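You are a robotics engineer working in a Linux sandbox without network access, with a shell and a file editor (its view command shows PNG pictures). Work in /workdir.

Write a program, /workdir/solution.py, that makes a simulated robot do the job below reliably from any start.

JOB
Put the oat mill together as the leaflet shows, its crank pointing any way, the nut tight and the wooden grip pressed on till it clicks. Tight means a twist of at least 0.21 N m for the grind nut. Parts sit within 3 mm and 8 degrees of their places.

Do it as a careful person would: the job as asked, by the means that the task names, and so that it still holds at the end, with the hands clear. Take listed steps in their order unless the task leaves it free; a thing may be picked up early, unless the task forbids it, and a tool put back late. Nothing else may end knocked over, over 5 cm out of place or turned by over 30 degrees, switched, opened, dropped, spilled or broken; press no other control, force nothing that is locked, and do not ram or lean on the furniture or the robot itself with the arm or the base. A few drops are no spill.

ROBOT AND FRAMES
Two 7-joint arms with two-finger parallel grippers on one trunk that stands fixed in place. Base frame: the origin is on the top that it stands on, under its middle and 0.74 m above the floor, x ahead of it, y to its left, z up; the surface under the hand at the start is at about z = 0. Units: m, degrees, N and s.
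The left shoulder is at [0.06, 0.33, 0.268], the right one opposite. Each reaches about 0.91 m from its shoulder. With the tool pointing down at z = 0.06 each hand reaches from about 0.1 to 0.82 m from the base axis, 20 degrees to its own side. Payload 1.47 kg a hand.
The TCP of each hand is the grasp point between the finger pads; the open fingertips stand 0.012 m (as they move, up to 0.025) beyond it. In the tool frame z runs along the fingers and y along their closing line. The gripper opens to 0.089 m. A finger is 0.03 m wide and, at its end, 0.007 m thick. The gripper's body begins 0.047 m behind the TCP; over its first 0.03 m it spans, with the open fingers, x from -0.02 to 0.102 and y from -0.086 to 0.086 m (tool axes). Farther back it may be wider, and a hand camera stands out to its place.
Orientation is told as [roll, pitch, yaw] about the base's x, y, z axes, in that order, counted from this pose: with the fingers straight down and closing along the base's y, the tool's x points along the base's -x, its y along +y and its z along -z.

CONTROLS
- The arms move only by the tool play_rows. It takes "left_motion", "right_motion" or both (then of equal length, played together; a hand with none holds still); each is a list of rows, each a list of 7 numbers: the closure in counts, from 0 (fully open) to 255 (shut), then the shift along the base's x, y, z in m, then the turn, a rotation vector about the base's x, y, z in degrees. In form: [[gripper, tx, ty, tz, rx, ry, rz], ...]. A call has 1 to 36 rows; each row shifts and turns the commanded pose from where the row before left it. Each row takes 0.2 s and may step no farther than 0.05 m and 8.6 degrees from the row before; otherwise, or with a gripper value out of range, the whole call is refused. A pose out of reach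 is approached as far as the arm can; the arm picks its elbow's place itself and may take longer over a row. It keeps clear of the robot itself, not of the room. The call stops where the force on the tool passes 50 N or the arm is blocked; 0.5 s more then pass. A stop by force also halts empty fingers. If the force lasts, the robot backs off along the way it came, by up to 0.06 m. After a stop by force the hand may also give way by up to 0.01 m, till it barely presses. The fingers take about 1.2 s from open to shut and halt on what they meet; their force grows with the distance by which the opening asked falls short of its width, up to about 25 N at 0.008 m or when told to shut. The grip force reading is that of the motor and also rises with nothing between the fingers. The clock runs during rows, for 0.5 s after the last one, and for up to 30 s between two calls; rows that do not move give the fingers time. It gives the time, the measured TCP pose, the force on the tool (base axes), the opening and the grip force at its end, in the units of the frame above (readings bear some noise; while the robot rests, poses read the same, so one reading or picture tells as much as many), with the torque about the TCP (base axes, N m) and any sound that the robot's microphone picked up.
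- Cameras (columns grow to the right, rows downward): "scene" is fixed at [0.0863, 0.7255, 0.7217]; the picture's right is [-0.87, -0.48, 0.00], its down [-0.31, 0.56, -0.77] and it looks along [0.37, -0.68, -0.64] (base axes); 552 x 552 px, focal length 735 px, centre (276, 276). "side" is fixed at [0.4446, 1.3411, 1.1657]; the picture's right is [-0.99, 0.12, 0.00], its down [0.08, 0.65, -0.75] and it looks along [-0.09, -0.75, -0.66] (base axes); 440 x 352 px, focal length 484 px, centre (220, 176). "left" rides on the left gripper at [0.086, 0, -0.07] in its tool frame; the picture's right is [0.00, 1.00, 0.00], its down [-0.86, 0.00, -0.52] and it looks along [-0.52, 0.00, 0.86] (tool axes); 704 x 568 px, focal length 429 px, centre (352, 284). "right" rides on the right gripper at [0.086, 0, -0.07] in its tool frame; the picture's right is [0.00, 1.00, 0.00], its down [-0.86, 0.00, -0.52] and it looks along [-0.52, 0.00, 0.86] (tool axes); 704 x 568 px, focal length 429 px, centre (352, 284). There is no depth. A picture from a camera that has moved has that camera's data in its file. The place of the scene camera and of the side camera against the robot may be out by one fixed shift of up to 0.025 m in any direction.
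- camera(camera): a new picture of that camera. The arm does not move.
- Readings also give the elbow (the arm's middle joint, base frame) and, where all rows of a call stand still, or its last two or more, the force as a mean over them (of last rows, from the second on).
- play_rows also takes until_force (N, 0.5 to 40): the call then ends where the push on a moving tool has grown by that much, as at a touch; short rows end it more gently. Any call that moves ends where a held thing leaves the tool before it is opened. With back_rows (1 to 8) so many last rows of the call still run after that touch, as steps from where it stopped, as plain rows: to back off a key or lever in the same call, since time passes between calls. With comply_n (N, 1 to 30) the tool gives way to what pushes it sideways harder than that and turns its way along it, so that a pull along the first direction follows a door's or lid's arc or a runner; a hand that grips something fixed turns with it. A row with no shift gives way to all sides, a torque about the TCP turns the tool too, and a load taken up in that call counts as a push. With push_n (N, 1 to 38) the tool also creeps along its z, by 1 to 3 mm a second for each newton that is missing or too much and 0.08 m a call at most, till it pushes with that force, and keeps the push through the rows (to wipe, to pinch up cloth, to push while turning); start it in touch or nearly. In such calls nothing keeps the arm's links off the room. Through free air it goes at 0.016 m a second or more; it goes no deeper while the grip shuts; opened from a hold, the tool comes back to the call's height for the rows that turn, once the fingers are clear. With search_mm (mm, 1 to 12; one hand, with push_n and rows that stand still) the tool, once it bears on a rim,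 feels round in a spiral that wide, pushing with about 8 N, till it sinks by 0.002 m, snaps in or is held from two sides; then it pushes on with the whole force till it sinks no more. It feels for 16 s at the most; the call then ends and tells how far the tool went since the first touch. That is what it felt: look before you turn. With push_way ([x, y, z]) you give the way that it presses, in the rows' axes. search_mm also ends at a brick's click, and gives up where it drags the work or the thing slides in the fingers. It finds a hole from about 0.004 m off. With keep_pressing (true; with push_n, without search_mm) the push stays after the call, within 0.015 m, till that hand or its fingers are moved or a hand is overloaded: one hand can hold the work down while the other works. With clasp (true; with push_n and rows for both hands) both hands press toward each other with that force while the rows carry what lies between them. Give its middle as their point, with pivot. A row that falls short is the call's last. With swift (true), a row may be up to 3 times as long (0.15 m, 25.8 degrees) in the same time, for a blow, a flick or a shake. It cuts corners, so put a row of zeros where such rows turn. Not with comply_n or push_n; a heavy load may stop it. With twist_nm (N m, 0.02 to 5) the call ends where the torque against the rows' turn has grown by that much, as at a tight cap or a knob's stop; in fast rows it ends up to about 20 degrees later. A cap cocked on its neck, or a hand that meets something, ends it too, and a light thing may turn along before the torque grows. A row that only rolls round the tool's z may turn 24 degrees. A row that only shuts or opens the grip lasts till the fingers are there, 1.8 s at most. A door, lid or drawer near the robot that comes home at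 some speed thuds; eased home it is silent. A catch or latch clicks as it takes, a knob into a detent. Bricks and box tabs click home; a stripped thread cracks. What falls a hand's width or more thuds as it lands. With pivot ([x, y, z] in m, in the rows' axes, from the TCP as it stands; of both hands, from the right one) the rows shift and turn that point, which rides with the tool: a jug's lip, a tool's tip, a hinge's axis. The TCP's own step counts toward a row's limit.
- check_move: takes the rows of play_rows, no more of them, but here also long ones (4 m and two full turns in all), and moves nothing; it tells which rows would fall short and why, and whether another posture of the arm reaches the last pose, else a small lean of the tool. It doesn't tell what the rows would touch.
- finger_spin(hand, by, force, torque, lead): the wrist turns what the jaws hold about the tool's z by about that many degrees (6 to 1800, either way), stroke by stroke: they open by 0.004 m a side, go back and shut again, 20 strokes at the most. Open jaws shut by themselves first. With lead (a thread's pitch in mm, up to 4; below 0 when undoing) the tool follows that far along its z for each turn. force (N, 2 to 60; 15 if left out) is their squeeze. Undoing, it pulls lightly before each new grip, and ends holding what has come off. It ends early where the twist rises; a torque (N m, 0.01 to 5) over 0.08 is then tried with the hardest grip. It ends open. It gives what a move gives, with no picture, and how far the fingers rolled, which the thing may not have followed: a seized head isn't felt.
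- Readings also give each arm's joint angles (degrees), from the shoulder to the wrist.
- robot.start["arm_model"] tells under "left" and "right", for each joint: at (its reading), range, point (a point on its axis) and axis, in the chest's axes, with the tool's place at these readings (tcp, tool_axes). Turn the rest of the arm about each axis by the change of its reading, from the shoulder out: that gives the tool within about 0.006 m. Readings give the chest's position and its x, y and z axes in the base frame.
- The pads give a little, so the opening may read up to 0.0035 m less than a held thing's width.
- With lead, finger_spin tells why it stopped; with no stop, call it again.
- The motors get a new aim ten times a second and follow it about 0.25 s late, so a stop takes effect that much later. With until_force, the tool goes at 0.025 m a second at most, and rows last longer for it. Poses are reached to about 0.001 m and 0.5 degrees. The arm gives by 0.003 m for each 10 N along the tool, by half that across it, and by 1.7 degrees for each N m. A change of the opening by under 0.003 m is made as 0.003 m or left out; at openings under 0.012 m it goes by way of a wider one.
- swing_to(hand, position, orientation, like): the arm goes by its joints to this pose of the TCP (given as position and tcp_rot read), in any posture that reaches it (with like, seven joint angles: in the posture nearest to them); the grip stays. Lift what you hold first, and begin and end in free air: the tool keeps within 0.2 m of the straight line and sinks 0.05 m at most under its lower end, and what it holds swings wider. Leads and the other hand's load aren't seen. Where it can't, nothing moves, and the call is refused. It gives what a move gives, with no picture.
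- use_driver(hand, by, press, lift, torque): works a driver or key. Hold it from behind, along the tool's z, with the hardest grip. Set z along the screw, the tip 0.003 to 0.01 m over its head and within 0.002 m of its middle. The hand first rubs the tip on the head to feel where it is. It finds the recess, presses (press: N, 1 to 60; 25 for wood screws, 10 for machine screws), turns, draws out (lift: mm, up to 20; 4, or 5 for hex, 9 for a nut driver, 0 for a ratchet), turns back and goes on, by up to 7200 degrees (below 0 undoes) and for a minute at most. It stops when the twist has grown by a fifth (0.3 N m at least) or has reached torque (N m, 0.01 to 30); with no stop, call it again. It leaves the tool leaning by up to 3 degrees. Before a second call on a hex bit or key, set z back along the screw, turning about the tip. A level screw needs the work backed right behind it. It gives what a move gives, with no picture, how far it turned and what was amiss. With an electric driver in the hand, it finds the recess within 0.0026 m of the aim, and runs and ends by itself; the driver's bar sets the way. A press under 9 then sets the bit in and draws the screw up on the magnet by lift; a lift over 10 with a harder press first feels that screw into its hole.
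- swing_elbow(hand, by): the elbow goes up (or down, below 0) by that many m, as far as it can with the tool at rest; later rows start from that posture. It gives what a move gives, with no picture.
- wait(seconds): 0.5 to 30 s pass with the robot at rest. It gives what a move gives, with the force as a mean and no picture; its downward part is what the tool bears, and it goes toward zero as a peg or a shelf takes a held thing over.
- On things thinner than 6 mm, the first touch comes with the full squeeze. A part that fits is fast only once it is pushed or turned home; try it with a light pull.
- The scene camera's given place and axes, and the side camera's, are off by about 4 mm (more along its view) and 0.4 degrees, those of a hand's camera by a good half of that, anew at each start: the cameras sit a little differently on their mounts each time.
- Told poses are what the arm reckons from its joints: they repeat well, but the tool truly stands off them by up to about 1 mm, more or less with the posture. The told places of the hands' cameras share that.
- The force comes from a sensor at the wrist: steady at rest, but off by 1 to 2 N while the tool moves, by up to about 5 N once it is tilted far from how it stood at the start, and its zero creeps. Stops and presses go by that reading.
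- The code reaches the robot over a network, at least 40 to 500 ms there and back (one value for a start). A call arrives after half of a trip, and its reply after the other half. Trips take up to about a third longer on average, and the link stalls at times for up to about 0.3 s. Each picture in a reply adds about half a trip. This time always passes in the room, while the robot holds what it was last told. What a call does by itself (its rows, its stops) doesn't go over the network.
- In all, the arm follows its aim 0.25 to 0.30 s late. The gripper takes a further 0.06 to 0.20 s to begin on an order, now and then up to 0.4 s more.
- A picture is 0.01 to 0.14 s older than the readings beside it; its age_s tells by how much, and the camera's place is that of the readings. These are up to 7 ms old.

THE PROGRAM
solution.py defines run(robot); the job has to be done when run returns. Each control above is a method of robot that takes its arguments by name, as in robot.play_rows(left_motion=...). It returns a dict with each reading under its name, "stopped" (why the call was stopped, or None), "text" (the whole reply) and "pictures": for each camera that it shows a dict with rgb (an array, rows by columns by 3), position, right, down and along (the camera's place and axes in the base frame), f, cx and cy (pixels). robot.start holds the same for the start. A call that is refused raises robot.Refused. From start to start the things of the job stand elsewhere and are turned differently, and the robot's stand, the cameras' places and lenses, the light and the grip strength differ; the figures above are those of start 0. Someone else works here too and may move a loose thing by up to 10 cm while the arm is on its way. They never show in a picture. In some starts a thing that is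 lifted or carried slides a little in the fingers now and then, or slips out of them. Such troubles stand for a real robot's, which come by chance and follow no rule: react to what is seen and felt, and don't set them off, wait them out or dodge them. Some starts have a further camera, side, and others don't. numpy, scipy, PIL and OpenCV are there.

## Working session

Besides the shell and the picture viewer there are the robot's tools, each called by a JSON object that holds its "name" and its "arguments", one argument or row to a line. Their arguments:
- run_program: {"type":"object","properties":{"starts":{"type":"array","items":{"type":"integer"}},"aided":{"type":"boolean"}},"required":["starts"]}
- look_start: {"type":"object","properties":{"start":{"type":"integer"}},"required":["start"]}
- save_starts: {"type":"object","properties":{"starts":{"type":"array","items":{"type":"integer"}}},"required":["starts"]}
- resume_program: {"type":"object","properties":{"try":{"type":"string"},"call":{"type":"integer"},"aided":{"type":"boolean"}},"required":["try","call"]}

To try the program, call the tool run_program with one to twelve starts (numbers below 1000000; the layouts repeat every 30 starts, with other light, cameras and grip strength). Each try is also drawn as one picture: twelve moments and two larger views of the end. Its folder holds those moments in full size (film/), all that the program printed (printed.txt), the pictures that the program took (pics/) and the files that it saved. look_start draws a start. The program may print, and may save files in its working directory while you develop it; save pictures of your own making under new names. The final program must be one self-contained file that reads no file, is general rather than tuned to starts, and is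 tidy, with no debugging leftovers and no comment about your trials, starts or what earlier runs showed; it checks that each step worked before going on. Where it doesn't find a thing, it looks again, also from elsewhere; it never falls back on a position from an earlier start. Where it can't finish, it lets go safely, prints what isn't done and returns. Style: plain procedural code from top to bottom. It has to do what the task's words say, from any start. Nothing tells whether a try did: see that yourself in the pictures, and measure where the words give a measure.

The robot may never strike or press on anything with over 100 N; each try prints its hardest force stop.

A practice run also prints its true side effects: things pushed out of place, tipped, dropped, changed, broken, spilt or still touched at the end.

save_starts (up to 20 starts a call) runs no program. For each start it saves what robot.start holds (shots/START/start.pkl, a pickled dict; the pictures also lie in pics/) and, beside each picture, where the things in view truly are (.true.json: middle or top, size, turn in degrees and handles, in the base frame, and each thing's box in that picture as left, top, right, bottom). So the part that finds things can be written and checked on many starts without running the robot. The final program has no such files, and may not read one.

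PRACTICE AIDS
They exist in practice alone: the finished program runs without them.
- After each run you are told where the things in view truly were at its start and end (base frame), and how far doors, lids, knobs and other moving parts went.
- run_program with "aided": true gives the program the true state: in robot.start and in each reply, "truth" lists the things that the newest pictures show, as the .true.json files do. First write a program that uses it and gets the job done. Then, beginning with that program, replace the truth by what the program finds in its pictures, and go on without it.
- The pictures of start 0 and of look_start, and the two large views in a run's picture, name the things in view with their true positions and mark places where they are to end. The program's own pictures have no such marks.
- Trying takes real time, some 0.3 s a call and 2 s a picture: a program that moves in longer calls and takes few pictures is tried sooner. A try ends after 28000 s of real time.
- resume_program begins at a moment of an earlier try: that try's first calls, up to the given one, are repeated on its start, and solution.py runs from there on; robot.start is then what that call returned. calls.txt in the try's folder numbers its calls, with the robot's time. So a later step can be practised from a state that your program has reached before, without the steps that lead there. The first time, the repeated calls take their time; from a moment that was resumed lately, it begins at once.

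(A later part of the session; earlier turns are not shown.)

```bash
cd /workdir && sed -n 1,340p src/p5_handle.py
```

```text
# ---------------------------------------------------------------- looking round

OPEN_HAND = hand_spheres(FULL_OPENING)
SURVEY_VIEWS = ((0.33, -0.14, -90), (0.44, -0.28, 180), (0.33, -0.40, 90))
PARKING_VIEW = (0.3, -0.42, 90)


def go(robot, world, hand, routes, costs, balls, solids):
    """Swings to the beginning of the best route; gives its index, or None if there is none."""
    for _ in range(4):
        planned = plan(world, hand, routes, costs, balls, solids)
        if planned is None:
            return None
        if swing(robot, world, hand, planned[2]):
            return planned[1]
        check_hold(world)
    return None


def go_to_view(robot, world, hand, x, y, yaw, solids, height=0.42):
    """Puts the hand's camera over this place, looking down; y and yaw count as for the right hand."""
    set_opening(robot, world, hand, FULL_OPENING)
    rotations = [tool_rotation(SIDE[hand] * (yaw + off), 18) for off in (0, -10, 10, -25, 25)]
    routes = [[(np.array([x, SIDE[hand] * y, height]) - R @ CAMERA_ON_TOOL, R)] for R in rotations]
    return go(robot, world, hand, routes, np.array([0, 0, 0, 0.5, 0.5]), OPEN_HAND, solids) is not None


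def park(robot, world, hand):
    """Takes an empty hand up and to its own side."""
    for view, height in ((PARKING_VIEW, 0.6), (SURVEY_VIEWS[2], 0.42)):
        if hand not in world["parked"] and go_to_view(robot, world, hand, *view, solids_of(world), height):
            world["parked"].add(hand)


def survey(robot, world, hand, solids, aside=0.0):
    """Pictures of this hand's half of the table from three sides."""
    pictures = []
    for x, y, yaw in SURVEY_VIEWS:
        if go_to_view(robot, world, hand, x - abs(aside), y + aside, yaw, solids):
            pictures.append(take_picture(robot, world, hand))
    return pictures


def table_spots(world):
    middle = np.mean([position for position, _ in world["boards"]], 0)
    return grid((0.33, middle[1]), 0.28, 0.56, 0.004)


def look_round(robot, world):
    """Finds the room, the stand and the parts."""
    unknown_room = fixed_solids() + [
        block((0.3, 0, 0.09), np.eye(3), (2, 2, 0.18)), block((0.75, 0, 0.1), np.eye(3), (0.35, 2, 0.36)),
        block((0.3, -1.0, 0.5), np.eye(3), (3, 1, 2)), block((1.15, 0, 0.5), np.eye(3), (1, 3, 2)),
        block((0.9, 0, 1.2), np.eye(3), (1, 3, 1))]
    pictures = {hand: [] for hand in HANDS}
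    for aside in (0.0, 0.05):
        for hand in HANDS:
            pictures[hand] += survey(robot, world, hand, unknown_room, aside)
        if all(pictures.values()) and read_room(world, pictures):
            break
    else:
        raise Trouble("the parts boards are not found")
    every = pictures["left"] + pictures["right"]
    for name in ("stand", "pan", "hopper", "runner", "bed", "crank", "sleeve", "nut", "collar", "grip"):
        score, pose = search(world, name, every, table_spots(world))
        log("survey", name, world["dbg"][:3], pose and pose[0], pose and pose[1][:, 2])  #DBG
        if score > FAINT:
            world["poses"][name] = pose
            note_evidence(world, name, every, score)
    calibrate(world)
    for hand in HANDS:
        note_fingers(world, pictures[hand])
    calibrate(world, (0.004, 0.003, 0.003, 0.002, 0.0015, 0.001))
    if "stand" not in world["poses"]:
        find_again(robot, world, "stand")


def note_evidence(world, name, pictures, score):
    """Keeps clear pictures of a part that stands level, for working out how the cameras sit."""
    pose = world["poses"][name]
    if score > 0.7 and is_level(pose) and len(world["evidence"]) < 24:
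        world["evidence"].append({"form": PARTS[name]["form"], "pose": pose, "pictures": pictures,
                                  "firm": stiffness((0.005, 0.005, 0.0001), (0.02, 0.02, 4))})


def in_tool_frame(picture):
    return dict(picture, told=compose(invert(picture["tool"]), picture["told"]), tool=(np.zeros(3), np.eye(3)))


def note_fingers(world, pictures):
    """Keeps one hand's pictures of its own open fingers, for working out how its camera sits."""
    pictures = [dict(in_tool_frame(picture), fingers=0 * picture["fingers"]) for picture in pictures]
    world["evidence"].append({"form": OPEN_FINGERS, "pose": (np.zeros(3), np.eye(3)), "pictures": pictures,
                              "firm": stiffness(0.0002, 0.05)})


def calibrate(world, reaches=(0.002, 0.0015, 0.001)):
    if "resumed" in world: return  #DBG
    fit(world, world["evidence"], reaches, calibrate=True)
    for body in world["evidence"]:
        for picture in body["pictures"]:
            picture["cache"].clear()
    log("  mounts", [(world["mount"][h][0] * 1000, np.degrees(rotvec(world["mount"][h][1]))) for h in HANDS])  #DBG


def stack_solids(world):
    """What has been put on the stand so far."""
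    return [solid for name in world["mill"][1:] for solid in placed(PARTS[name]["solids"], world["poses"][name])]


def look_at_mill(world, pictures):
    """Brings the mill's place up to date; tells how far it has moved, or None if it isn't seen."""
    form = shape(FOOT, PAN_RIM, SHAFT) if "pan" in world["mill"] else PARTS["stand"]["form"]
    position, R = world["poses"]["stand"]
    spots = grid(position, 0.111, 0.111, 0.003)
    support, views = edge_support(world, pictures, form, spots, np.tile(R, (len(spots), 1, 1)), 0.002)
    support *= np.minimum(views / min(len(pictures), 2) / 0.5, 1)
    results = []
    for start, bonus in ((position, 0.1), (spots[np.argmax(support)], 0.0)):
        body = {"form": form, "pose": (start, R), "pictures": pictures, "firm": stiffness((0.005, 0.005, 0.0003), 0.02)}
        fit(world, [body], [0.003, 0.002, 0.0015, 0.001])
        score, views = edge_support(world, pictures, form, body["pose"][0][None], R[None], 0.0006)
        results.append((score[0] * min(views[0] / 0.3, 1) + bonus, (body["pose"][0] - position) * (1, 1, 0)))
    score, moved = max(results, key=lambda result: result[0])
    log("  mill", [(round(float(s), 2), (m * 1000).round(1)) for s, m in results])  #DBG
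    if score < 0.3:
        return None
    for name in world["mill"]:
        world["poses"][name] = shifted(world["poses"][name], moved)
    return np.linalg.norm(moved)


def search_any_way(world, name, pictures, spots):
    """Looks for a part lying as usual, then on the shaft, then tumbled."""
    best = search(world, name, pictures, spots)
    if name != "stand" and "stand" in world["poses"]:
        best = max(best, search_shaft(world, name, pictures), key=lambda result: result[0])
    if best[0] < 0.62:
        score, pose = search(world, name, pictures, spots, any_way=True)
        best = max(best, (score - 0.06, pose), key=lambda result: result[0])
    return best


def find_again(robot, world, name):
    """Surveys the table anew for a part that is not where it was."""
    if name in world["poses"]:
        world["last seen"][name] = world["poses"].pop(name)[0]
    last = world["last seen"].get(name, EY if name in ("pan", "bed", "runner") else -EY)
    first = "left" if last[1] > 0 else "right"
    best = (0.0, None)
    for aside in (0.0, 0.06):
        for hand in (first, other_hand(first)):
            park(robot, world, other_hand(hand))
            pictures = survey(robot, world, hand, solids_of(world) + [block((0.3, 0, 0), np.eye(3), (2, 2, 0.2))], aside)
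            if name != "stand":
                look_at_mill(world, pictures)
            best = max(best, search_any_way(world, name, pictures, table_spots(world)), key=lambda result: result[0])
            log("find again", name, hand, round(best[0], 2), best[1] and (best[1][0].round(3), best[1][1][:, 2].round(2)), truly(world, name, best[1]))  #DBG
            if best[0] > 0.55:
                break
        if best[0] > FAINT:
            world["poses"][name] = best[1]
            return
    raise Trouble("the %s is not found" % PARTS[name]["title"])


def look_at(world, name, pictures):
    """Brings a loose part's pose up to date from close pictures; tells how well it fits."""
    known = world["poses"][name]
    for picture in pictures:
        picture["hidden by"] = []
    if on_shaft(world, name):
        look_at_mill(world, pictures)
        score, pose = search_shaft(world, name, pictures)
    else:
        score, pose = polish(world, name, pictures, known)
        if score < 0.7 or name == "grip":
            near = search(world, name, pictures, grid(middle_of(name, known), 0.012, 0.012, 0.003))
            score, pose = max((score, pose), near, key=lambda result: result[0])
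    if score < 0.5:
        wide = search_any_way(world, name, pictures, grid(middle_of(name, known), 0.13, 0.13, 0.004))
        score, pose = max((score, pose), wide, key=lambda result: result[0])
    if pose is not None:  #DBG
        log("  look at", name, round(score, 2), (pose[0] * 1000).round(1), pose[1][:, 2].round(2), round(heading(pose[1][:, 0]), 1), "moved", round(np.linalg.norm(middle_of(name, pose) - middle_of(name, known)) * 1000, 1), truly(world, name, pose))  #DBG
        show(world, pictures[-1:], PARTS[name]["form"], pose, name)  #DBG
    if score > FAINT:
        world["poses"][name] = pose
    return score


# ---------------------------------------------------------------- picking up and setting down

def width_of(name):
    return 2 * PARTS[name]["held"][0]


def gape_for(name):
    return width_of(name) + 0.018


def holds_of(name):
    """Ways to hold a part: the tool's pose in the part's frame, the lean from the part's axis, and a cost."""
    _, low, high = PARTS[name]["held"]
    tip, line_of_touch = fingertip(width_of(name)), np.linspace(low, high, 25) - (low + high) / 2
    holds = []
    for lean in (*range(-180, -30, 10), *range(-30, 40, 5), *range(40, 180, 10)):
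        R = tool_rotation(0, lean)
        for x in (-0.012, -0.009, -0.005, 0, 0.005, 0.009, 0.012):
            for depth in (-0.001, 0.001, 0.0028, 0.0045, 0.007, 0.01, 0.014):
                touch = np.array([x, 0, tip - depth]) + line_of_touch[:, None] * R[2]
                bite = np.mean((np.abs(touch[:, 0]) < 0.0118) & (touch[:, 2] < tip - 0.0005)) * (high - low)
                if bite > 0.003:
                    cost = 0.008 / bite + abs(x) * 40 + abs(depth - 0.01) * 25
                    holds.append(((EZ * (low + high) / 2 - R @ (x, 0, tip - depth), R), lean, cost))
    return holds


def room_for(tools, balls, solids):
    if not len(tools):
        return np.zeros(0)
    return hand_clearance(np.array([p for p, _ in tools]), np.array([R for _, R in tools]), balls, solids)


def is_floor(solid):
    return solid["centre"][2] + solid["half"][2] < 0.0101 and solid["half"][0] > 0.1


def fitting_costs(world, name, holds):
    """What it costs to put the part into the mill with each hold; infinite where that won't do."""
    stack = [solid for below in world["mill"] for solid in placed(PARTS[below]["solids"][:3 if below != "crank" else 1],
                                                                  world["poses"][below])]
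    seat = seat_of(world, name)
    room = room_for([compose(seat, hold) for hold, _, _ in holds], hand_spheres(width_of(name) + 0.008),
                    stack if name != "grip" else placed(PARTS["crank"]["solids"], world["poses"]["crank"]))
    leans = np.array([lean for _, lean, _ in holds])
    least, most = {"nut": (0, 0), "grip": (-10, 10), "sleeve": (-20, 30), "collar": (-35, 50)}.get(name, (-35, 40))
    fine = (room > 0.0015) & (leans >= least) & (leans <= most)
    if name == "nut":
        fine &= np.array([abs(hold[0][0]) < 0.001 for hold, _, _ in holds])
    return np.where(fine, np.maximum(leans / 40, -leans / 20) + np.maximum(0.005 - room, 0) * 300, np.inf)


def setting_tilts(name, holds, upside_down):
    """For each hold, the best tilt at which the part can be let go on the table, and what that costs."""
    costs, tilts = np.full(len(holds), np.inf), np.zeros(len(holds))
    limit = {"collar": 42, "bed": 30, "runner": 30, "nut": 24, "hopper": 24, "sleeve": 6}.get(name, 18)
    choices = [(tilt, 5.5 + (2 * tilt / limit) ** 2) for tilt in range(-limit, limit + 1, 6)]
    choices += [(s * tilt, 10 + ((tilt - 90) / 15) ** 2) for s in (-1, 1) for tilt in (75, 90, 100, 110)] * upside_down
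    for tilt, cost in choices:
        R = turn(EY, tilt)
        pose = (-EZ * (hull_of(name) @ R[2]).min(), R)
        room = room_for([compose(pose, hold) for hold, _, _ in holds], hand_spheres(width_of(name)), fixed_solids()[:1])
        leans = np.array([wrap(lean + tilt) for _, lean, _ in holds])
        total = cost + ((leans - 8) / 45) ** 4 + np.where((room > 0.0012) & (leans > -45) & (leans < 62), 0, np.inf)
        tilts[total < costs], costs = tilt, np.minimum(costs, total)
    return tilts, costs


def way_up(R):
    """The direction nearest to the vertical in which open fingers come away from what is between them."""
    return unit(EZ - R[:, 1] * R[2, 1])


def turned_over(name, pose):
    return compose(pose, (EZ * PARTS[name]["height"], turn(EY, 180)))


def holds_at(world, name, pose):
    """The holds of a part in this pose that the hand can take from above and that lead on."""
    holds = holds_of(name)
    fitting = fitting_costs(world, name, holds)
    setting = setting_tilts(name, holds, bool(pose[1][2, 2] < -0.35))[1]
    if name == "nut" and not is_level(pose):
        fitting[:] = np.inf
    useful = [(hold, fit_cost, set_cost) for hold, fit_cost, set_cost in zip(holds, fitting, setting)
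              if min(fit_cost, set_cost) < np.inf]
    options = []
    for spin in {"sleeve": range(0, 360, 90), "crank": (0, 180)}.get(name, range(0, 360, 15)):
        frame = compose(pose, (np.zeros(3), turn(EZ, spin)))
        for (hold, lean, cost), fit_cost, set_cost in useful:
            tool = compose(frame, hold)
            if tool[1][2, 2] < -0.45 and abs(tool[1][2, 1]) < 0.45:
                cost += min(fit_cost, set_cost) + abs(tool[1][2, 1]) * 2 + max(tool[1][2, 2] + 0.85, 0) * 3
                options.append({"tool": tool, "cost": cost, "direct": fit_cost <= set_cost, "pose": pose,
                                "kind": (spin, lean, pose is world["poses"][name])})
    return options


def grasps_for(world, name):
    """Tool poses that take the part where it lies, with their costs, and whether each can put it straight into the mill."""
    pose, others = world["poses"][name], solids_of(world, name)
    poses = [pose] + [turned_over(name, pose)] * (name in REVERSIBLE)
    options = [option for way in poses if len(poses) == 1 or way[1][2, 2] > -0.5 for option in holds_at(world, name, way)]
    shut = room_for([option["tool"] for option in options], hand_spheres(width_of(name)), others)
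    options, shut = [option for option, room in zip(options, shut) if room > 0.0012], shut[shut > 0.0012]
    tools = [option["tool"] for option in options]
    floors = [solid for solid in others if is_floor(solid)]
    around = [solid for solid in solids_of(world) if not is_floor(solid)]
    best = {}
    for margin, handicap in ((0.018, 0.0), (0.009, 2.0)):
        gaping = hand_spheres(width_of(name) + margin)
        room = np.min([room_for([shifted(tool, way_up(tool[1]) * up) for tool in tools], gaping, around)
                       for up in (0, 0.012, 0.025, 0.045, 0.07)], 0)
        low = np.minimum(shut, room_for(tools, gaping, floors))
        crowding = np.maximum(0.006 - room, 0) * 400 + np.maximum(0.0025 - low, 0) * 250 + handicap
        crowding += np.maximum(0.005 - room_for(tools, gaping, world["cloth"]), 0) * 120
        for option, extra in zip(options, np.where((room > 0.001) & (low > 0.0012), crowding, np.inf)):
            if option["cost"] + extra < best.get(option["kind"], {"cost": np.inf})["cost"]:
                best[option["kind"]] = dict(option, cost=option["cost"] + extra, gape=width_of(name) + margin)
        if len(best) > 20:
            break
    least = min((option["cost"] for option in best.values()), default=0)
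    return [dict(option, least=least) for option in best.values()]


def lift_for(world, name):
    """How far a part is raised straight up before the arm swings."""
    return SHAFT_TIP + 0.015 - world["poses"][name][0][2] if on_shaft(world, name) else 0.085


def go_over(robot, world, name):
    """Brings the better hand over the part; gives that hand and the grasp that it has in view, or None."""
    grasps = grasps_for(world, name)
    if not grasps:
        return None
    lift = max(lift_for(world, name), 0.06)
    routes = [[over(grasp, up) for up in (lift, lift / 2, 0)] for grasp in grasps]
    costs = np.array([grasp["cost"] + sum(3.0 for _, tool in world["misses"] if are_alike(tool, grasp["tool"]))
                      for grasp in grasps])
    solids = solids_of(world)
    near = "left" if world["poses"][name][0][1] > 0 else "right"
    choice = None
    for hand, opening, handicap in ((near, FULL_OPENING, 0.0), (near, gape_for(name), 0.5),
                                    (other_hand(near), FULL_OPENING, 1.5)):
        handicap += sum(1.0 for missed_by, _ in world["misses"] if missed_by == hand)
        if choice is None or choice[0] > costs.min() + handicap + 2.5:
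            park(robot, world, other_hand(hand))
            planned = plan(world, hand, routes, costs + handicap, hand_spheres(opening), solids)
            if planned and (choice is None or planned[0] < choice[0]):
                choice = (*planned, hand, opening)
```

```bash
cd /workdir && sed -n 340,680p src/p5_handle.py
```

```text
                choice = (*planned, hand, opening)
    if choice is None:
        return None
    _, index, path, hand, opening = choice
    log(" grasp", name, hand, grasps[index]["kind"], "direct", grasps[index]["direct"], round(grasps[index]["cost"], 2), "of", len(grasps), "total", round(choice[0], 2), path[-1].round(), opening)  #DBG
    park(robot, world, other_hand(hand))
    set_opening(robot, world, hand, opening)
    path = joint_path(world, hand, path[-1], hand_spheres(opening), solids)
    if not path or not swing(robot, world, hand, path):
        world["misses"].append((hand, grasps[index]["tool"]))
        raise Trouble("the arm does not get over the %s" % PARTS[name]["title"])
    return hand, grasps[index]


def are_alike(tool, other):
    change = difference(tool, other)
    return np.linalg.norm(change[:3]) < 0.02 and np.linalg.norm(change[3:]) < 0.3


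def same_grasp(world, name, grasp):
    """The grasp that is most like a planned one, now that the part is known better; None if there is none."""
    grasps = grasps_for(world, name)
    alike = [other for other in grasps if are_alike(other["tool"], grasp["tool"]) and other["cost"] < grasp["cost"] + 2.5]
    if not alike or grasps[0]["least"] < grasp["least"] - 3:
        return None
    return min(alike, key=lambda other: other["cost"] + np.linalg.norm(difference(other["tool"], grasp["tool"])[3:]) * 5)


def over(grasp, up):
    return shifted(grasp["tool"], way_up(grasp["tool"][1]) * up)


def is_level(pose):
    return pose[1][2, 2] > 0.9999


def inspect(robot, world, name):
    """Close pictures from both ends of a part that lies askew."""
    pose, solids, pictures = world["poses"][name], solids_of(world), []
    hand = "left" if pose[0][1] > 0 else "right"
    park(robot, world, other_hand(hand))
    for end in (0, 180):
        views = [(off, lean) for off in range(-60, 61, 20) for lean in (0, 15, 30)]
        rotations = [tool_rotation(heading(pose[1][:, 2]) + end + off, lean) for off, lean in views]
        tools = [(middle_of(name, pose) - R[:, 2] * 0.085, R) for R in rotations]
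        free = np.flatnonzero(room_for(tools, OPEN_HAND, solids) > 0.012)
        costs = np.array([abs(off) / 40 + lean / 20 for off, lean in views])
        if len(free) and go(robot, world, hand, [[tools[k]] for k in free], costs[free], OPEN_HAND, solids) is not None:
            set_opening(robot, world, hand, FULL_OPENING)
            pictures = still_true(world, name, pictures, take_picture(robot, world, hand))
    return pictures


def still_true(world, name, pictures, new):
    """Looks at a part in a new picture and those of the earlier ones in which it lies at the same place."""
    if pictures:
        known = world["poses"][name]
        score = look_at(world, name, pictures + [new])
        if min(merit_of(world, name, [picture], world["poses"][name]) for picture in pictures + [new]) > max(0.5 * score, 0.25):
            world["score"] = score
            return pictures + [new]
        world["poses"][name] = known
    world["score"] = look_at(world, name, [new])
    return [new] if world["score"] > FAINT else []


def give_up_lead(robot, world, name):
    """The part is not where it was thought to be."""
    place = middle_of(name, world["poses"][name])
    world["false leads"].setdefault(name, []).append(tube(place, np.eye(3), 0.006, 0.1))
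    find_again(robot, world, name)


def pushes_for(world, name):
    """Routes of shut fingers that push a part to where it has more room, and their costs."""
    pose, balls = world["poses"][name], hand_spheres(0)
    hull, others = hull_of(name) @ pose[1].T + pose[0], solids_of(world, name)
    centre = hull.mean(0)
    ground = ground_height(world, centre[None])[0]
    blocking = [solid for solid in others if not is_floor(solid) or solid["centre"][2] > ground]
    now = clearance(hull[None], 0, blocking)[0]
    funnel = np.vstack([ring(r, z, (0, 1), (0, 1), count=16)[:, :3] for r, z in ((0.022, 0.005), (0.04, 0.01), (0.07, 0.04))])
    routes, costs = [], []
    for way, length in ((turn(EZ, a) @ EX, length) for a in range(0, 360, 15) for length in (0.025, 0.05, 0.08, 0.11)):
        end = centre + way * length
        sweep = clearance(hull + np.linspace(0, length, 12)[:, None, None] * way, 0, blocking).min()
        crowding = np.mean(clearance((end * (1, 1, 0) + EZ * ground + funnel)[:, None], 0, blocking + world["cloth"]) < 0.004)
        cost = crowding * 30 + length * 8 + max(min(now, 0.002) - sweep - 0.001, 0) * 700
        cost += np.linalg.norm(np.maximum(np.abs(end[:2] - (0.35, 0)) - (0.1, 0.36), 0)) * 30
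        behind = centre + way * (((hull - centre) @ way).min() - 0.014)
        for yaw, lean, high in ((y, l, h) for y in (0, 90, 180, 270) for l in (0, 20, 40) for h in (0.003, 0.0125)):
            R = tool_rotation(heading(way) + yaw, lean)
            start = behind * (1, 1, 0) - R[:, 2] * fingertip(0) - way * 0.009 * (yaw % 180 == 0)
            start += EZ * (ground + high - (balls[:, :3] @ R[2] - balls[:, 3]).min() - start[2])
            if ground + high < hull[:, 2].max() - 0.001:
                routes.append([(start + EZ * 0.06, R), (start, R), (start + way * (length + 0.005), R)])
                costs.append(cost + lean / 40 + high * 100 + 0.5 * (yaw % 180 == 0))
    room = np.min([room_for([shifted(route[1], (route[k][0] - route[1][0]) * share) for route in routes], balls, solids)
                   for k, solids in ((0, solids_of(world)), (2, others)) for share in (0, 0.3, 0.6, 1)], 0)
    fine = np.flatnonzero(room > 0.001)
    return [routes[k] for k in fine], np.array(costs)[fine] + np.maximum(0.003 - room[fine], 0) * 300


def push_clear(robot, world, name):
    """Pushes a part that the fingers can't get round to where it has more room."""
    routes, costs = pushes_for(world, name)
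    world["misses"] = []
    near = "left" if world["poses"][name][0][1] > 0 else "right"
    for hand in (near, other_hand(near)) * (len(routes) > 0 and not on_shaft(world, name)):
        park(robot, world, other_hand(hand))
        index = go(robot, world, hand, routes, costs, OPEN_HAND, solids_of(world))
        if index is not None:
            _, start, end = routes[index]
            log(" push", name, start[0], end[0], costs[index])  #DBG
            set_fingers(robot, world, hand, 0)
            if not move(robot, world, hand, start, 0.005, until_force=6):
                move(robot, world, hand, end, 0.004, until_force=8)
            rise(robot, world, hand, 0.08)
            break
    world["last seen"][name] = world["poses"].pop(name)[0]
    raise Trouble("the fingers can't get round the %s" % PARTS[name]["title"])


def descend(robot, world, name, hand, grasp, pictures):
    """Brings open fingers down round a part, looking on the way; gives the grasp that they are at, or None."""
    world["closure"][hand] = closure_for(grasp["gape"])
    stop = move(robot, world, hand, over(grasp, 0.04), 0.012)
    pictures = still_true(world, name, pictures, take_picture(robot, world, hand))
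    if stop or len(pictures) < 2:
        return None
    if not on_shaft(world, name):
        note_evidence(world, name, pictures, world["score"])
        calibrate(world)
        world["poses"][name] = polish(world, name, pictures, world["poses"][name], 0.001)[1]
    grasp = same_grasp(world, name, grasp)
    if grasp is None or not can_follow(robot, world, hand, over(grasp, 0.03), grasp["tool"]):
        return None
    world["closure"][hand], world["poses"][name] = closure_for(grasp["gape"]), grasp["pose"]
    stop = move(robot, world, hand, over(grasp, 0.03), 0.012) or \
        move(robot, world, hand, over(grasp, 0.003), 0.004, until_force=6) or move(robot, world, hand, grasp["tool"])
    last = take_picture(robot, world, hand)
    score, pose = polish(world, name, [last], grasp["pose"])
    moved = np.linalg.norm(middle_of(name, pose) - middle_of(name, grasp["pose"]))
    log("  at grasp", stop, round(score, 2), round(moved * 1000, 1), force_on(world, hand))  #DBG
    show(world, [last], PARTS[name]["form"], world["poses"][name], name + "_at")  #DBG
    return grasp if not stop and score > 0.45 * world["score"] and moved < 0.005 else None


def reach_round(robot, world, name):
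    """Brings the better hand's fingers round a part; gives the hand and the grasp, or None to begin again."""
    pictures = [] if on_shaft(world, name) or is_level(world["poses"][name]) else inspect(robot, world, name)
    arrived = go_over(robot, world, name) if len(world["misses"]) < 7 else None
    if arrived is None:
        return push_clear(robot, world, name)
    hand, planned = arrived
    pictures = still_true(world, name, pictures, take_picture(robot, world, hand))
    if not pictures:
        return give_up_lead(robot, world, name)
    if is_level(world["poses"][name]):
        pictures = pictures[-1:]
    grasp = same_grasp(world, name, planned)
    if grasp and can_follow(robot, world, hand, over(grasp, 0.04), grasp["tool"]):
        grasp = descend(robot, world, name, hand, grasp, pictures)
        if grasp:
            return hand, grasp
        rise(robot, world, hand, 0.06)
    world["misses"].append((hand, planned["tool"]))
    return None


def rise(robot, world, hand, height):
    """Takes the hand up; an empty one that is held up backs off along its fingers first."""
    tool = world["aim"][hand]
    way = (EZ if world["held"] else way_up(tool[1])) * height
    if move(robot, world, hand, shifted(tool, way), 0.012) and not world["held"]:
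        back = -0.03 * tool[1][:, 2]
        move(robot, world, hand, shifted(world["aim"][hand], back), 0.008, until_force=10)
        move(robot, world, hand, shifted(tool, way + back), 0.012)


def is_holding(world):
    held = world["held"]
    return abs(opening_of(world, held["hand"]) - width_of(held["name"]) + 0.001) < 0.0045


def check_hold(world):
    if world["held"] and not is_holding(world):
        raise Trouble("the %s is not in the fingers" % PARTS[world["held"]["name"]]["title"])


def pick_up(robot, world, name, hand):
    """Shuts the fingers that stand round a part, and lifts it."""
    lift = lift_for(world, name)
    set_fingers(robot, world, hand, 0)
    position, R = compose(invert(tool_pose(world, hand)), world["poses"][name])
    axis = unit(R[:, 2] * (1, 0, 1))
    middle = middle_of(name, (position, R)) * (1, 0, 1)
    R = turn(np.cross(R[:, 2], axis) + 1e-9, angle_between(R[:, 2], axis)) @ R
    world["held"] = {"name": name, "hand": hand, "pose": (middle - axis * PARTS[name]["height"] / 2, R),
                     "sure": is_level(world["poses"][name])}
    log("  closed", opening_of(world, hand), force_on(world, hand), "hold", world["held"]["pose"][0] * 1000, "was y", position[1] * 1000)  #DBG
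    check_hold(world)
    move(robot, world, hand, shifted(world["aim"][hand], EZ * 0.02), 0.005)
    rise(robot, world, hand, lift - 0.02)
    log("  lifted", opening_of(world, hand), force_on(world, hand))  #DBG
    check_hold(world)
    world["false leads"].pop(name, None)
    world["misses"] = []


def look_in_hand(world, pictures):
    """Measures how the held part sits in the fingers."""
    held = world["held"]
    name, (position, R) = held["name"], held["pose"]
    form, pictures = PARTS[name]["form"], [dict(in_tool_frame(picture), **{"hidden by": []}) for picture in pictures]
    pivot = position + R[:, 2] * np.mean(PARTS[name]["held"][1:])
    about = np.stack([np.cross(EY, R[:, 2]), EY, R[:, 2]], 1)
    results, aside = [], np.arange(-0.003, 0.0031, 0.00075) - position[1]
    for across, handicap in (((0,), 0.0), (np.arange(-0.01, 0.0101, 0.0015), 0.15 if held["sure"] else 0.05)):
        slides = np.array([(x, y, z, pitch) for x in across for y in aside for z in np.arange(-0.016, 0.0081, 0.001)
                           for pitch in range(-42, 43, 6)])
        turns = from_rotvec(np.radians(slides[:, 3:]) * EY)
        positions = pivot + turns @ (position - pivot) + slides[:, :3] @ about.T
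        support = edge_support(world, pictures[-1:], form, positions, turns @ R, 0.0006)[0]
        k = np.argmax(support - np.linalg.norm(slides * (12, 12, 8, 0.003), axis=1))
        spreads = (0.0006 if handicap else 0.00015, 0.0006, 0.001), (0.1, 2 if slides[k, 3] else 0.3, 2)
        body = {"form": form, "pose": (positions[k], turns[k] @ R), "pictures": pictures, "firm": stiffness(*spreads, about)}
        fit(world, [body], [0.0015, 0.0015])
        aside = [body["pose"][0][1] - position[1]]
        if PARTS[name]["sides"] == 4 and name != "sleeve":
            body["pose"] = best_spin(world, name, pictures, body["pose"])
        fit(world, [body], [0.0012, 0.0008, 0.0008])
        score = edge_support(world, pictures, form, body["pose"][0][None], body["pose"][1][None], 0.0003)[0][0]
        results.append((score - handicap, body["pose"]))
        log("  in hand", handicap, round(score, 2), (body["pose"][0] - position) @ about * 1000, np.degrees(rotvec(body["pose"][1] @ R.T)) @ about)  #DBG
        if score > 0.75 and held["sure"]:
            break
    score, held["pose"] = max(results, key=lambda result: result[0])
    show(world, pictures[-1:], form, held["pose"], name + "_hand")  #DBG
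    return score


def tool_for(world, pose):
    """The tool's pose that puts the held part there."""
    return compose(pose, invert(world["held"]["pose"]))


def held_pose(world):
    return compose(tool_pose(world, world["held"]["hand"]), world["held"]["pose"])


def loaded_hand(world):
    """Spheres that cover the hand and what it holds."""
    held = world["held"]
    points = hull_of(held["name"]) @ held["pose"][1].T + held["pose"][0]
    return np.vstack([hand_spheres(width_of(held["name"])), np.column_stack([points, np.full(len(points), 0.004)])])


def present_hold(world):
    """The held part's hold in the terms of holds_of, and the turn of the part about its axis in it."""
    position, R = invert(world["held"]["pose"])
    spin = turn(EZ, heading(R[:, 1]) - 90)
    position, R = spin.T @ position, spin.T @ R
    return ((position, R), math.degrees(math.atan2(R[2, 0], -R[0, 0])), 0.0), spin


def free_spots(world, name):
    """Level places with room round them, and what each costs."""
    hand = world["held"]["hand"]
    spots = grid((0.33, -0.2 * SIDE[hand]), 0.12, 0.22, 0.02)
    reach = np.linalg.norm(hull_of(name)[:, :2], axis=1).max()
    tall = [solid for solid in solids_of(world, name) + world["cloth"] if not is_floor(solid)]
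    room = clearance((spots + 0.018 * EZ)[:, None], reach, tall)
    edge = np.min([np.abs(outside_board(spots, board)) for board in world["boards"]], 0) - reach
    from_shoulder = np.linalg.norm((spots - world["model"][hand]["point"][0])[:, :2], axis=1)
    costs = np.maximum(0.07 - room, 0) * 30 + np.maximum(0.03 - edge, 0) * 40 + np.abs(from_shoulder - 0.34) * 4
    costs[(room < 0.012) | (edge < 0.004)] = np.inf
    chosen = []
    while len(chosen) < 7 and costs.min() < np.inf:
        k = np.argmin(costs)
        chosen.append((spots[k], costs[k]))
        costs[np.linalg.norm(spots - spots[k], axis=1) < 0.05] = np.inf
    return chosen


def lower(robot, world, hand, depth, step, force):
    """Goes straight down till it is that deep or meets something; tells whether it did meet something."""
    count = max(1, math.ceil(depth / step))
    stop = play(robot, world, hand, [[world["closure"][hand], 0, 0, -float(depth) / count, 0, 0, 0]] * count, until_force=force)
    log("    lower", round(depth, 4), stop, force_on(world, hand), world["held"] and held_pose(world)[0] * 1000)  #DBG
    check_hold(world)
    return bool(stop)


def let_go(robot, world, height, margin=0.014):
    """Opens the fingers and takes the hand straight up."""
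    held = world["held"]
    world["poses"][held["name"]] = held_pose(world)
    set_fingers(robot, world, held["hand"], width_of(held["name"]) + margin)
    world["held"] = None
    rise(robot, world, held["hand"], height)


def set_down(robot, world):
    """Stands the held part on a free place, as upright as the hold allows."""
    name, hand = world["held"]["name"], world["held"]["hand"]
    look_in_hand(world, [take_picture(robot, world, hand)])
    hold, spin = present_hold(world)
    tilts, cost = setting_tilts(name, [hold], bool(abs(hold[1]) > 70))
    tilt = tilts[0] if cost[0] < np.inf else np.clip(hold[1], -20, 35) - hold[1]
    routes, costs, solids = [], [], solids_of(world, name)
    for spot, spot_cost in free_spots(world, name):
        rotations = np.array([turn(EZ, yaw) @ turn(EY, tilt) @ spin.T for yaw in range(0, 360, 30)])
        tools = [tool_for(world, pose) for pose in zip(at_rest(world, name, np.tile(spot, (12, 1)), rotations), rotations)]
        room = np.min([room_for([shifted(tool, EZ * up) for tool in tools], hand_spheres(gape_for(name)), solids)
                       for up in (0.002, 0.03, 0.06)], 0)
        routes += [[shifted(tool, EZ * up) for up in (0.07, 0.035, 0)] for tool, free in zip(tools, room) if free > 0]
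        costs += [spot_cost] * int(np.sum(room > 0))
    log(" set down", name, "lean", round(hold[1]), "tilt", tilt, len(routes))  #DBG
    index = go(robot, world, hand, routes, np.array(costs), loaded_hand(world), solids) if routes else None
    if index is None:
        raise Trouble("there is no place for the %s" % PARTS[name]["title"])
    check_hold(world)
    move(robot, world, hand, shifted(routes[index][-1], EZ * 0.025), 0.015)
    lower(robot, world, hand, 0.02, 0.004, 5) or lower(robot, world, hand, 0.009, 0.001, 3)
    let_go(robot, world, 0.07, 0.018)
    position, R = world["poses"][name]
    rested = upright_to(R[:, 2]).T @ R if R[2, 2] > 0.8 else R
    world["poses"][name] = at_rest(world, name, middle_of(name, (position, R))[None], rested[None])[0], rested
    look_at(world, name, [take_picture(robot, world, hand)])
```

```bash
cd /workdir && cat src/p6_job.py; cat off.py ed.py lg.sh res.sh pic.py build.sh
```

```text
# ---------------------------------------------------------------- putting the parts on

NUT_TWIST = 0.28
NUT_LEAD = 0.00125


def target_of(name):
    """The part whose top a part goes over, and the height at which they meet."""
    if name in ("runner", "hopper", "crank"):
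        return "sleeve", 0.141
    return {"pan": ("stand", 0.056), "grip": ("crank", 0.153)}.get(name, ("stand", SHAFT_TIP))


def aim_for(world, name, pictures):
    """The point, and for a square the turn, at which the held part has to enter."""
    target, _ = target_of(name)
    body = {"form": PARTS[target]["form"], "pose": world["poses"][target], "pictures": pictures,
            "firm": stiffness((0.002, 0.002, 0.0005), (0.02, 0.02, 3))}
    if target == "sleeve":
        body["form"] = SLEEVE_TOP
        body["pose"] = best_spin(world, "sleeve", pictures, body["pose"])
    elif target == "crank":
        rotations = np.array([turn(EZ, yaw) for yaw in range(0, 360, 2)])
        support = merit(world, "crank", pictures, np.tile(body["pose"][0], (180, 1)), rotations, 0.0015)
        body["pose"] = body["pose"][0], rotations[np.argmax(support)]
    elif name != "pan":
        body["form"] = SHAFT
    fit(world, [body], [0.002, 0.0015, 0.001, 0.0007])
    support = edge_support(world, pictures, body["form"], body["pose"][0][None], body["pose"][1][None], 0.0004)[0][0]
    log("  aim", target, round(support, 2), body["pose"][0] * 1000, (body["pose"][0] - world["poses"][target][0]) * 1000, round(heading(body["pose"][1][:, 0]), 1), round(heading(world["poses"][target][1][:, 0]), 1))  #DBG
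    show(world, pictures, body["form"], body["pose"], name + "_aim")  #DBG
    world["poses"][target] = body["pose"][0] * (1, 1, 0) + EZ * world["poses"][target][0][2], body["pose"][1]
    point = compose(body["pose"], (CRANK_PIN, np.eye(3)))[0] if target == "crank" else body["pose"][0]
    return point * (1, 1, 0), heading(body["pose"][1][:, 0])


def fitting_route(world, name, yaw):
    """The tool's poses for two looks at the mill, over it and at the seat."""
    seat = seat_of(world, name, yaw)
    high = tool_for(world, shifted(seat, EZ * (SHAFT_TIP + 0.014 - seat[0][2])))
    back, side = unit(high[1][:, 0] * (-1, -1, 0)) * (PARTS[name]["radius"] + 0.028), high[1][:, 1] * 0.033
    down, lean = tool_for(world, seat), present_hold(world)[0][1]
    looking = high[0], turn(high[1][:, 1], (12 - lean) * (lean < -7)) @ high[1]
    return [shifted(looking, back + side), shifted(looking, back - side), high, shifted(down, (high[0] - down[0]) / 2), down]


def go_to_mill(robot, world, name):
    """Carries the held part over the mill and measures both; gives the part's pose at the height of the table."""
    hand = world["held"]["hand"]
    for _ in range(4):
        square = target_of(name)[0] == "sleeve"
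        yaws = heading(world["poses"]["sleeve"][1][:, 0]) + np.arange(0, 360, 90) if square else np.arange(0, 360, 15)
        routes, solids = [fitting_route(world, name, yaw) for yaw in yaws], solids_of(world, name)
        room = np.min([room_for([route[k] for route in routes], hand_spheres(width_of(name) + 0.006), solids)
                       for k in range(5)], 0)
        log("  fitting room", room.max().round(4), "lean", round(present_hold(world)[0][1], 1))  #DBG
        fine = np.flatnonzero(room > 0.0005)
        index = go(robot, world, hand, [routes[k] for k in fine], np.maximum(0.004 - room[fine], 0) * 300,
                   loaded_hand(world), solids) if len(fine) else None
        if index is None:
            raise Trouble("the %s can't be put on with this hold" % PARTS[name]["title"])
        route, yaw = routes[fine[index]], yaws[fine[index]]
        check_hold(world)
        if not can_follow(robot, world, hand, *route[1:]):
            continue
        pictures = [take_picture(robot, world, hand)]
        move(robot, world, hand, route[1], 0.02)
        check_hold(world)
        pictures.append(take_picture(robot, world, hand))
        before, seat = world["held"]["pose"], seat_of(world, name)[0]
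        look_in_hand(world, pictures)
        slid = difference(world["held"]["pose"], before)
        for picture in pictures:
            picture["hidden by"] = placed(PARTS[name]["solids"], compose(picture["tool"], world["held"]["pose"]), 0.002) + stack_solids(world)
        moved = look_at_mill(world, pictures)
        if moved is None:
            raise Trouble("the mill is not where it was")
        if moved < 0.012 and np.linalg.norm(slid * (1, 1, 1, 0.06, 0.06, 0.06)) < 0.006:
            point, facing = aim_for(world, name, pictures)
            if square:
                yaw = facing + 90 * round(wrap(heading(held_pose(world)[1][:, 0]) - facing) / 90)
            if np.linalg.norm((point - seat)[:2]) < 0.015:
                return point, turn(EZ, yaw)
    raise Trouble("the %s can't be lined up" % PARTS[name]["title"])


def feel_in(robot, world, hand):
    """Lets the tool feel for the hole."""
    play(robot, world, hand, [[world["closure"][hand], 0, 0, 0, 0, 0, 0]] * 2, push_n=8, search_mm=3.5, push_way=[0, 0, -1])
    log("    SEARCH", [l for l in world["reading"]["text"].split("\n") if not l.startswith(("left", "chest", "right", "t:"))], held_pose(world)[0] * 1000)  #DBG
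    check_hold(world)


def height_of_held(world):
    return held_pose(world)[0][2]


def enter(robot, world, name, aim):
    """Brings the held part's hole onto what goes into it; tells whether it has gone in."""
    hand, entry = world["held"]["hand"], target_of(name)[1]
    move(robot, world, hand, tool_for(world, shifted(aim, EZ * (SHAFT_TIP + 0.012))), 0.02)
    if entry < SHAFT_TIP and name != "grip":
        move(robot, world, hand, tool_for(world, shifted(aim, EZ * (SHAFT_TIP + 0.005))))
        if lower(robot, world, hand, height_of_held(world) - entry - 0.006, 0.004, 5):
            return False
    move(robot, world, hand, tool_for(world, shifted(aim, EZ * (entry + 0.003))), 0.012)
    for depth, force in ((0.011, 3.5), (0.008, 6)):
        if not lower(robot, world, hand, depth, 0.001, force) or height_of_held(world) < entry - 0.0055:
            return True
    feel_in(robot, world, hand)
    return height_of_held(world) < entry - 0.004


def slide_home(robot, world, name):
    """Lowers a part that has gone in till it rests; tells whether that is at its seat."""
    hand, seat = world["held"]["hand"], PARTS[name]["seat"]
    for attempt in range(4):
        if attempt == 2:
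            feel_in(robot, world, hand)
        if height_of_held(world) > seat + 0.006:
            lower(robot, world, hand, height_of_held(world) - seat - 0.004, 0.003, 7)
        if height_of_held(world) < seat + 0.008:
            lower(robot, world, hand, max(height_of_held(world) - seat + 0.003, 0.002), 0.001, 3.5)
        if height_of_held(world) < seat + (0.005 if attempt else 0.0022):
            return True
    return False


def tighten(robot, world, hand):
    """Turns the nut, which is on the shaft and between the fingers, till it is tight."""
    start, nut = world["aim"][hand], world["poses"]["nut"]
    for _ in range(6):
        take_reply(world, robot.finger_spin(hand=hand, by=720, force=15, torque=NUT_TWIST, lead=NUT_LEAD * 1000))
        raw(world, "spin")  #DBG
        world["aim"][hand], world["closure"][hand] = tool_pose(world, hand), closure_for(opening_of(world, hand))
        position, R = world["aim"][hand]
        world["poses"]["nut"] = shifted(nut, EZ * (position[2] - start[0][2]))
        stop, above = world["reading"]["stopped"] or "", world["poses"]["nut"][0][2] - PARTS["nut"]["seat"]
        log("  spin", stop, world["reading"]["fingers rolled"], position * 1000, R[:, 2], round(above * 1000, 1), world["heard"])  #DBG
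        if stop or above < -0.008:
            break
        move(robot, world, hand, (position, upright_to(-R[:, 2]).T @ R))
    rise(robot, world, hand, 0.05)
    look_at(world, "nut", [take_picture(robot, world, hand)])
    if "torque asked for" not in stop or not is_seated(world, "nut"):
        raise Trouble("the grind nut is not tight")
    world["fast"].add("nut")


def has_clicked(world):
    return any(sound in world["heard"] for sound in ("snap", "click"))


def press_home(robot, world):
    """Presses the grip, which sits on its pin, with shut fingertips till it clicks."""
    top = world["poses"]["grip"][0] + EZ * (PARTS["grip"]["height"] + fingertip(0))
    routes = [[(top + EZ * up, tool_rotation(yaw)) for up in (0.035, 0)] for yaw in range(0, 360, 15)]
    for hand in sorted(HANDS, key=lambda hand: hand in world["parked"]):
        park(robot, world, other_hand(hand))
        if go(robot, world, hand, routes, np.zeros(len(routes)), OPEN_HAND, solids_of(world)) is not None:
            break
    else:
        raise Trouble("the wooden grip is out of reach")
    if look_at(world, "grip", [take_picture(robot, world, hand)]) < FAINT or not has_gone_in(world, "grip"):
        world["last seen"]["grip"] = world["poses"].pop("grip")[0]
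        raise Trouble("the wooden grip is not on its pin")
    set_fingers(robot, world, hand, 0)
    top = world["poses"]["grip"][0] + EZ * (PARTS["grip"]["height"] + fingertip(0))
    move(robot, world, hand, (top + EZ * 0.007, world["aim"][hand][1]), 0.01)
    rest = force_on(world, hand)
    if lower(robot, world, hand, 0.014, 0.001, 3):
        for _ in range(16):
            push = force_on(world, hand) - rest
            log("  press", push, tool_pose(world, hand)[0] * 1000, world["heard"])  #DBG
            if has_clicked(world) or push[2] > 42:
                world["fast"].add("grip")
                break
            move(robot, world, hand, shifted(world["aim"][hand], push * (0.0004, 0.0004, 0) - 0.003 * EZ), 0.0012)
    rise(robot, world, hand, 0.08)
    set_fingers(robot, world, hand, FULL_OPENING)
    if look_at(world, "grip", [take_picture(robot, world, hand)]) < FAINT or not is_seated(world, "grip"):
        world["fast"].discard("grip")
    if "grip" not in world["fast"]:
        raise Trouble("the wooden grip has not clicked")


def put_on(robot, world, name):
    hand = world["held"]["hand"]
    for _ in range(3):
        aim = go_to_mill(robot, world, name)
        world["heard"] = ""
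        if enter(robot, world, name, aim):
            if name == "nut":
                lower(robot, world, hand, 0.006, 0.001, 3)
                world["poses"]["nut"], world["held"] = held_pose(world), None
                dump(world, "nut_on")  #DBG
                return tighten(robot, world, hand)
            if slide_home(robot, world, name) or name == "grip":
                let_go(robot, world, SHAFT_TIP + 0.025 - PARTS[name]["seat"])
                if look_at(world, name, [take_picture(robot, world, hand)]) < FAINT:
                    find_again(robot, world, name)
                return
        world["held"]["sure"] = False
        rise(robot, world, hand, SHAFT_TIP + 0.015 - height_of_held(world))
    raise Trouble("the %s does not go on" % PARTS[name]["title"])


def is_seated(world, name):
    position, R = world["poses"][name]
    return on_shaft(world, name) and abs(position[2] - PARTS[name]["seat"]) < 0.003 and R[2, 2] > 0.99


def has_gone_in(world, name):
    """Whether a part needs no more carrying."""
    if name in ("nut", "grip"):
        return on_shaft(world, name) and world["poses"][name][0][2] < target_of(name)[1] - 0.003
    return is_seated(world, name)


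def free_hands(robot, world):
    """After a mishap: puts down what is still held, and takes the hands up."""
    held = world["held"]
    if held and is_holding(world):
        try:
            rise(robot, world, held["hand"], max(SHAFT_TIP + 0.015 - height_of_held(world), 0))
            set_down(robot, world)
        except Trouble as trouble:
            print("Mishap:", trouble)
    if world["held"] and not is_holding(world):
        world["last seen"][held["name"]] = held_pose(world)[0]
        del world["poses"][held["name"]]
        world["held"] = None
        set_fingers(robot, world, held["hand"], gape_for(held["name"]))
    for hand in HANDS:
        height = tool_pose(world, hand)[0][2]
        if world["held"] is None and height < 0.2:
            rise(robot, world, hand, 0.22 - height)


def advance(robot, world, name):
    """Does the next thing that a part needs; tells whether it is finished."""
    if world["held"]:
        put_on(robot, world, name)
    elif name not in world["poses"]:
        find_again(robot, world, name)
    elif not has_gone_in(world, name) or name == "nut" and name not in world["fast"]:
        hand, grasp = reach_round(robot, world, name) or (None, None)
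        if hand and name == "nut" and has_gone_in(world, name):
            tighten(robot, world, hand)
        elif hand and has_gone_in(world, name):
            rise(robot, world, hand, SHAFT_TIP + 0.025 - PARTS[name]["seat"])
        elif hand:
            pick_up(robot, world, name, hand)
            if not grasp["direct"]:
                set_down(robot, world)
    elif name == "grip" and name not in world["fast"]:
        press_home(robot, world)
    else:
        return True
    return False


def fit_part(robot, world, name):
    """Gets one part into its place, taking up the thread again after a mishap."""
    mishaps = []
    for _ in range(48):
        try:
            if advance(robot, world, name):
                world["mill"].append(name)
                world["barred"], world["misses"] = {hand: [] for hand in HANDS}, []
                world["poses"][name] = seat_of(world, name, heading(world["poses"][name][1][:, 0]))
                return
        except (Trouble, robot.Refused) as trouble:
            mishaps.append(str(trouble))
            if mishaps.count(str(trouble)) > 6:
                raise Trouble(str(trouble))
            print("Mishap:", trouble)
            log("MISHAP", trouble)  #DBG
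            free_hands(robot, world)
            world["mishaps"] = world.get("mishaps", 0) + 1; dump(world, "mishap%d" % world["mishaps"])  #DBG
    raise Trouble("the %s is not in its place" % PARTS[name]["title"])


def dump(world, tag):  #DBG
    log("DUMP", tag, "t", world["reading"]["t"])  #DBG
    pickle.dump(dict(world, evidence=[], reading={k: v for k, v in world["reading"].items() if k != "pictures"}), open("world_%s.pkl" % tag, "wb"))  #DBG


def run(robot):
    world = new_world(robot) if not RESUME else dict({"misses": []}, **pickle.loads(RESUME), resumed=True)  #DBG
    if RESUME: world["room"] = fixed_solids() + [s for s in world["room"] if not (s["round"] or s["centre"][2] < -0.4 or s["centre"][0] < -0.1)]  #DBG
    if "experiment" in globals(): return experiment(robot, world)  #DBG
    #REL world = new_world(robot)
    try:
        if not RESUME: look_round(robot, world)  #DBG
        #REL look_round(robot, world)
        for name in ORDER:
            if name in world["mill"]: continue  #DBG
            log("=====", name, "t", world["reading"]["t"])  #DBG
            dump(world, name)  #DBG
            fit_part(robot, world, name)
        print("The oat mill is put together.")
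    except Trouble as trouble:
        free_hands(robot, world)
        print("Stopped, as %s. Not done: %s." % (
            trouble, ", ".join(PARTS[name]["title"] for name in ORDER if name not in world["mill"])))
    if world["held"]:
        lower(robot, world, world["held"]["hand"], height_of_held(world), 0.004, 5)
        let_go(robot, world, 0.1)
    for hand in HANDS:
        park(robot, world, hand)


RESUME = None  #DBG
import sys,glob,pickle
import os
FILES=[f for f in ('p0_head.py','p1_arm.py','p2_shapes.py','p3_vision.py','p4_find.py','p5_handle.py','p6_job.py') if os.path.exists('/workdir/src/'+f)]
src=''.join(open('/workdir/src/'+f).read() for f in FILES)
open('/tmp/all_src.py','w').write(src)
exec(compile(src,'/tmp/all_src.py','exec'))
from mont import mont
def log(*a): print(*a)
np.set_printoptions(precision=4,suppress=True,linewidth=200)
def LP(f):
    p=pickle.load(open(f,'rb')); q=new_picture(p,p['hand'],p['tool'],p['opening']); q['truth']=p['truth']; q['raw']=p['rgb']; q['name']=f; return q
def draw(world,pic,form,pose,im=None,M=None,col=(255,0,0)):
    s=project_shape(world,pic,form,pose[0][None],pose[1][None])
    M=np.array([[1,0,0],[0,1,0.]]) if M is None else M
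    for p,ww,nn in zip(s['pixels'][0],s['weights'][0],s['normals'][0]):
        if ww>0.05:
            q=M@[*p,1];t=np.array([nn[1],-nn[0]])*1.5*max(1,M[0,0]**.5)
            cv2.line(im,tuple(((q-t)*16).astype(int).tolist()),tuple(((q+t)*16).astype(int).tolist()),col,1,cv2.LINE_AA,4)
def overlay(world,pic,form,pose,half=None,size=400,others=()):
    s=project_shape(world,pic,form,pose[0][None],pose[1][None])
    px=s['pixels'][0][s['all'][0]>0]
    lo,hi=px.min(0),px.max(0);c=(lo+hi)/2;half=half or max(hi-lo)/2*1.25+8
    k=size/(2*half)
    M=np.array([[k,0,-k*(c[0]-half)],[0,k,-k*(c[1]-half)]])
    im=cv2.warpAffine(pic['raw'][:,:,::-1],M,(size,size),flags=cv2.INTER_CUBIC)
    draw(world,pic,form,pose,im,M)
    for f,p in others: draw(world,pic,f,p,im,M,(0,200,0))
    return im
SURVEYS=['runs/006_start12','runs/006_start23','runs/007_start20']+sorted(glob.glob('runs/008_*'))
def truth_of(pics):
    T={}
    for p in pics:
        for t in p['truth'] or []: T[t['name']+(str(len(t['size'])and t['foot_top_z'][1]>0.02) if 'board' in t['name'] else '')]=t
    return T
def LS(run,n):
    d=glob.glob('/workdir/runs/%03d_*'%run)[0] if isinstance(run,int) else '/workdir/runs/%03d_start%d'%run if isinstance(run,tuple) else run
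    p=pickle.load(open(d+'/s%03d.pkl'%n,'rb')); p['rgb']=cv2.imdecode(p['rgb'],1)
    q=new_picture(p,p['hand'],p['tool'],p['opening']); q['raw']=p['rgb']; q['id']=n
    return q,p['world']
import re
def sub(f,a,b,n=1):
    f=[x for x in __import__("glob").glob("/workdir/src/%s*"%f)][0]
    s=open(f).read()
    assert s.count(a)>=1,(f,a)
    assert n!=1 or s.count(a)==1,(f,a,s.count(a))
    open(f,'w').write(s.replace(a,b))
def func(f,name,new):
    f=[x for x in __import__("glob").glob("/workdir/src/%s*"%f)][0]
    s=open(f).read()
    m=re.search(r'^def %s\(.*?(?=^\n\n|\Z)'%name,s,re.S|re.M)
    open(f,'w').write(s[:m.start()]+new.lstrip('\n')+s[m.end():])
#!/bin/bash
# lg.sh RUN : condensed log
d=$(ls -d /workdir/runs/$(printf %03d $1)_*${2:+start$2})
grep -v "^survey\|^flat\|posture\|mounts\|move miss.*None$\|fingers\|DUMP" $d/log.txt | sed 's/the force on the tool changed by as much as was asked; the commanded pose now lies on the row.s line, as far along as the tool got/TOUCH/; s/stopped in row \([0-9]*\) ([a-z]* hand)/r\1/; s/; the commanded pose is now the.*one//; s/  */ /g' | cut -c1-${W:-170}
#!/bin/bash
# res.sh RUN TAG [experiment file] : builds solution.py to resume from world_TAG.pkl; prints the call number
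./mk.sh
[ -n "$3" ] && cat src/$3 >> solution.py
python3 - "$1" "$2" <<'P'
import sys,glob,base64,zlib,pickle
d=[x for x in glob.glob("/workdir/runs/%03d_*"%int(sys.argv[1].split(":")[0])) if ":" not in sys.argv[1] or x.endswith("start"+sys.argv[1].split(":")[1])][0]
b=open(d+'/world_%s.pkl'%sys.argv[2],'rb').read()
open('/workdir/solution.py','a').write('import base64,zlib\nRESUME=zlib.decompress(base64.b64decode(%r))\n'%base64.b64encode(zlib.compress(b)))
t=pickle.loads(b)['reading']['t']
L=[l.split() for l in open(d+'/calls.txt') if l.strip() and l.split()[0].isdigit()]
print(d,'t',t,[' '.join(l) for l in L if abs(float(l[1])-t)<0.7])
P
# pic.py RUN n n n : montage of saved pictures
import sys,glob,pickle,cv2,numpy as np
d=[x for x in glob.glob("/workdir/runs/%03d_*"%int(sys.argv[1].split(":")[0])) if ":" not in sys.argv[1] or x.endswith("start"+sys.argv[1].split(":")[1])][0]
ims=[]
for n in sys.argv[2:]:
    im=cv2.imdecode(pickle.load(open(d+'/s%03d.pkl'%int(n),'rb'))['rgb'],1)[:,:,::-1].copy()
    cv2.putText(im,n,(5,20),0,0.7,(0,0,255),2); ims.append(im)
c=2 if len(ims)<5 else 3
while len(ims)%c and len(ims)>1: ims.append(ims[0]*0)
im=np.vstack([np.hstack(ims[i:i+c]) for i in range(0,len(ims),c)])
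if c==3: im=cv2.resize(im,None,fx=.67,fy=.67,interpolation=cv2.INTER_AREA)
cv2.imwrite('/workdir/v/a.png',im)
#!/bin/bash
cd /workdir/src; cat "$@" > ../solution.py; python3 -m py_compile ../solution.py
```

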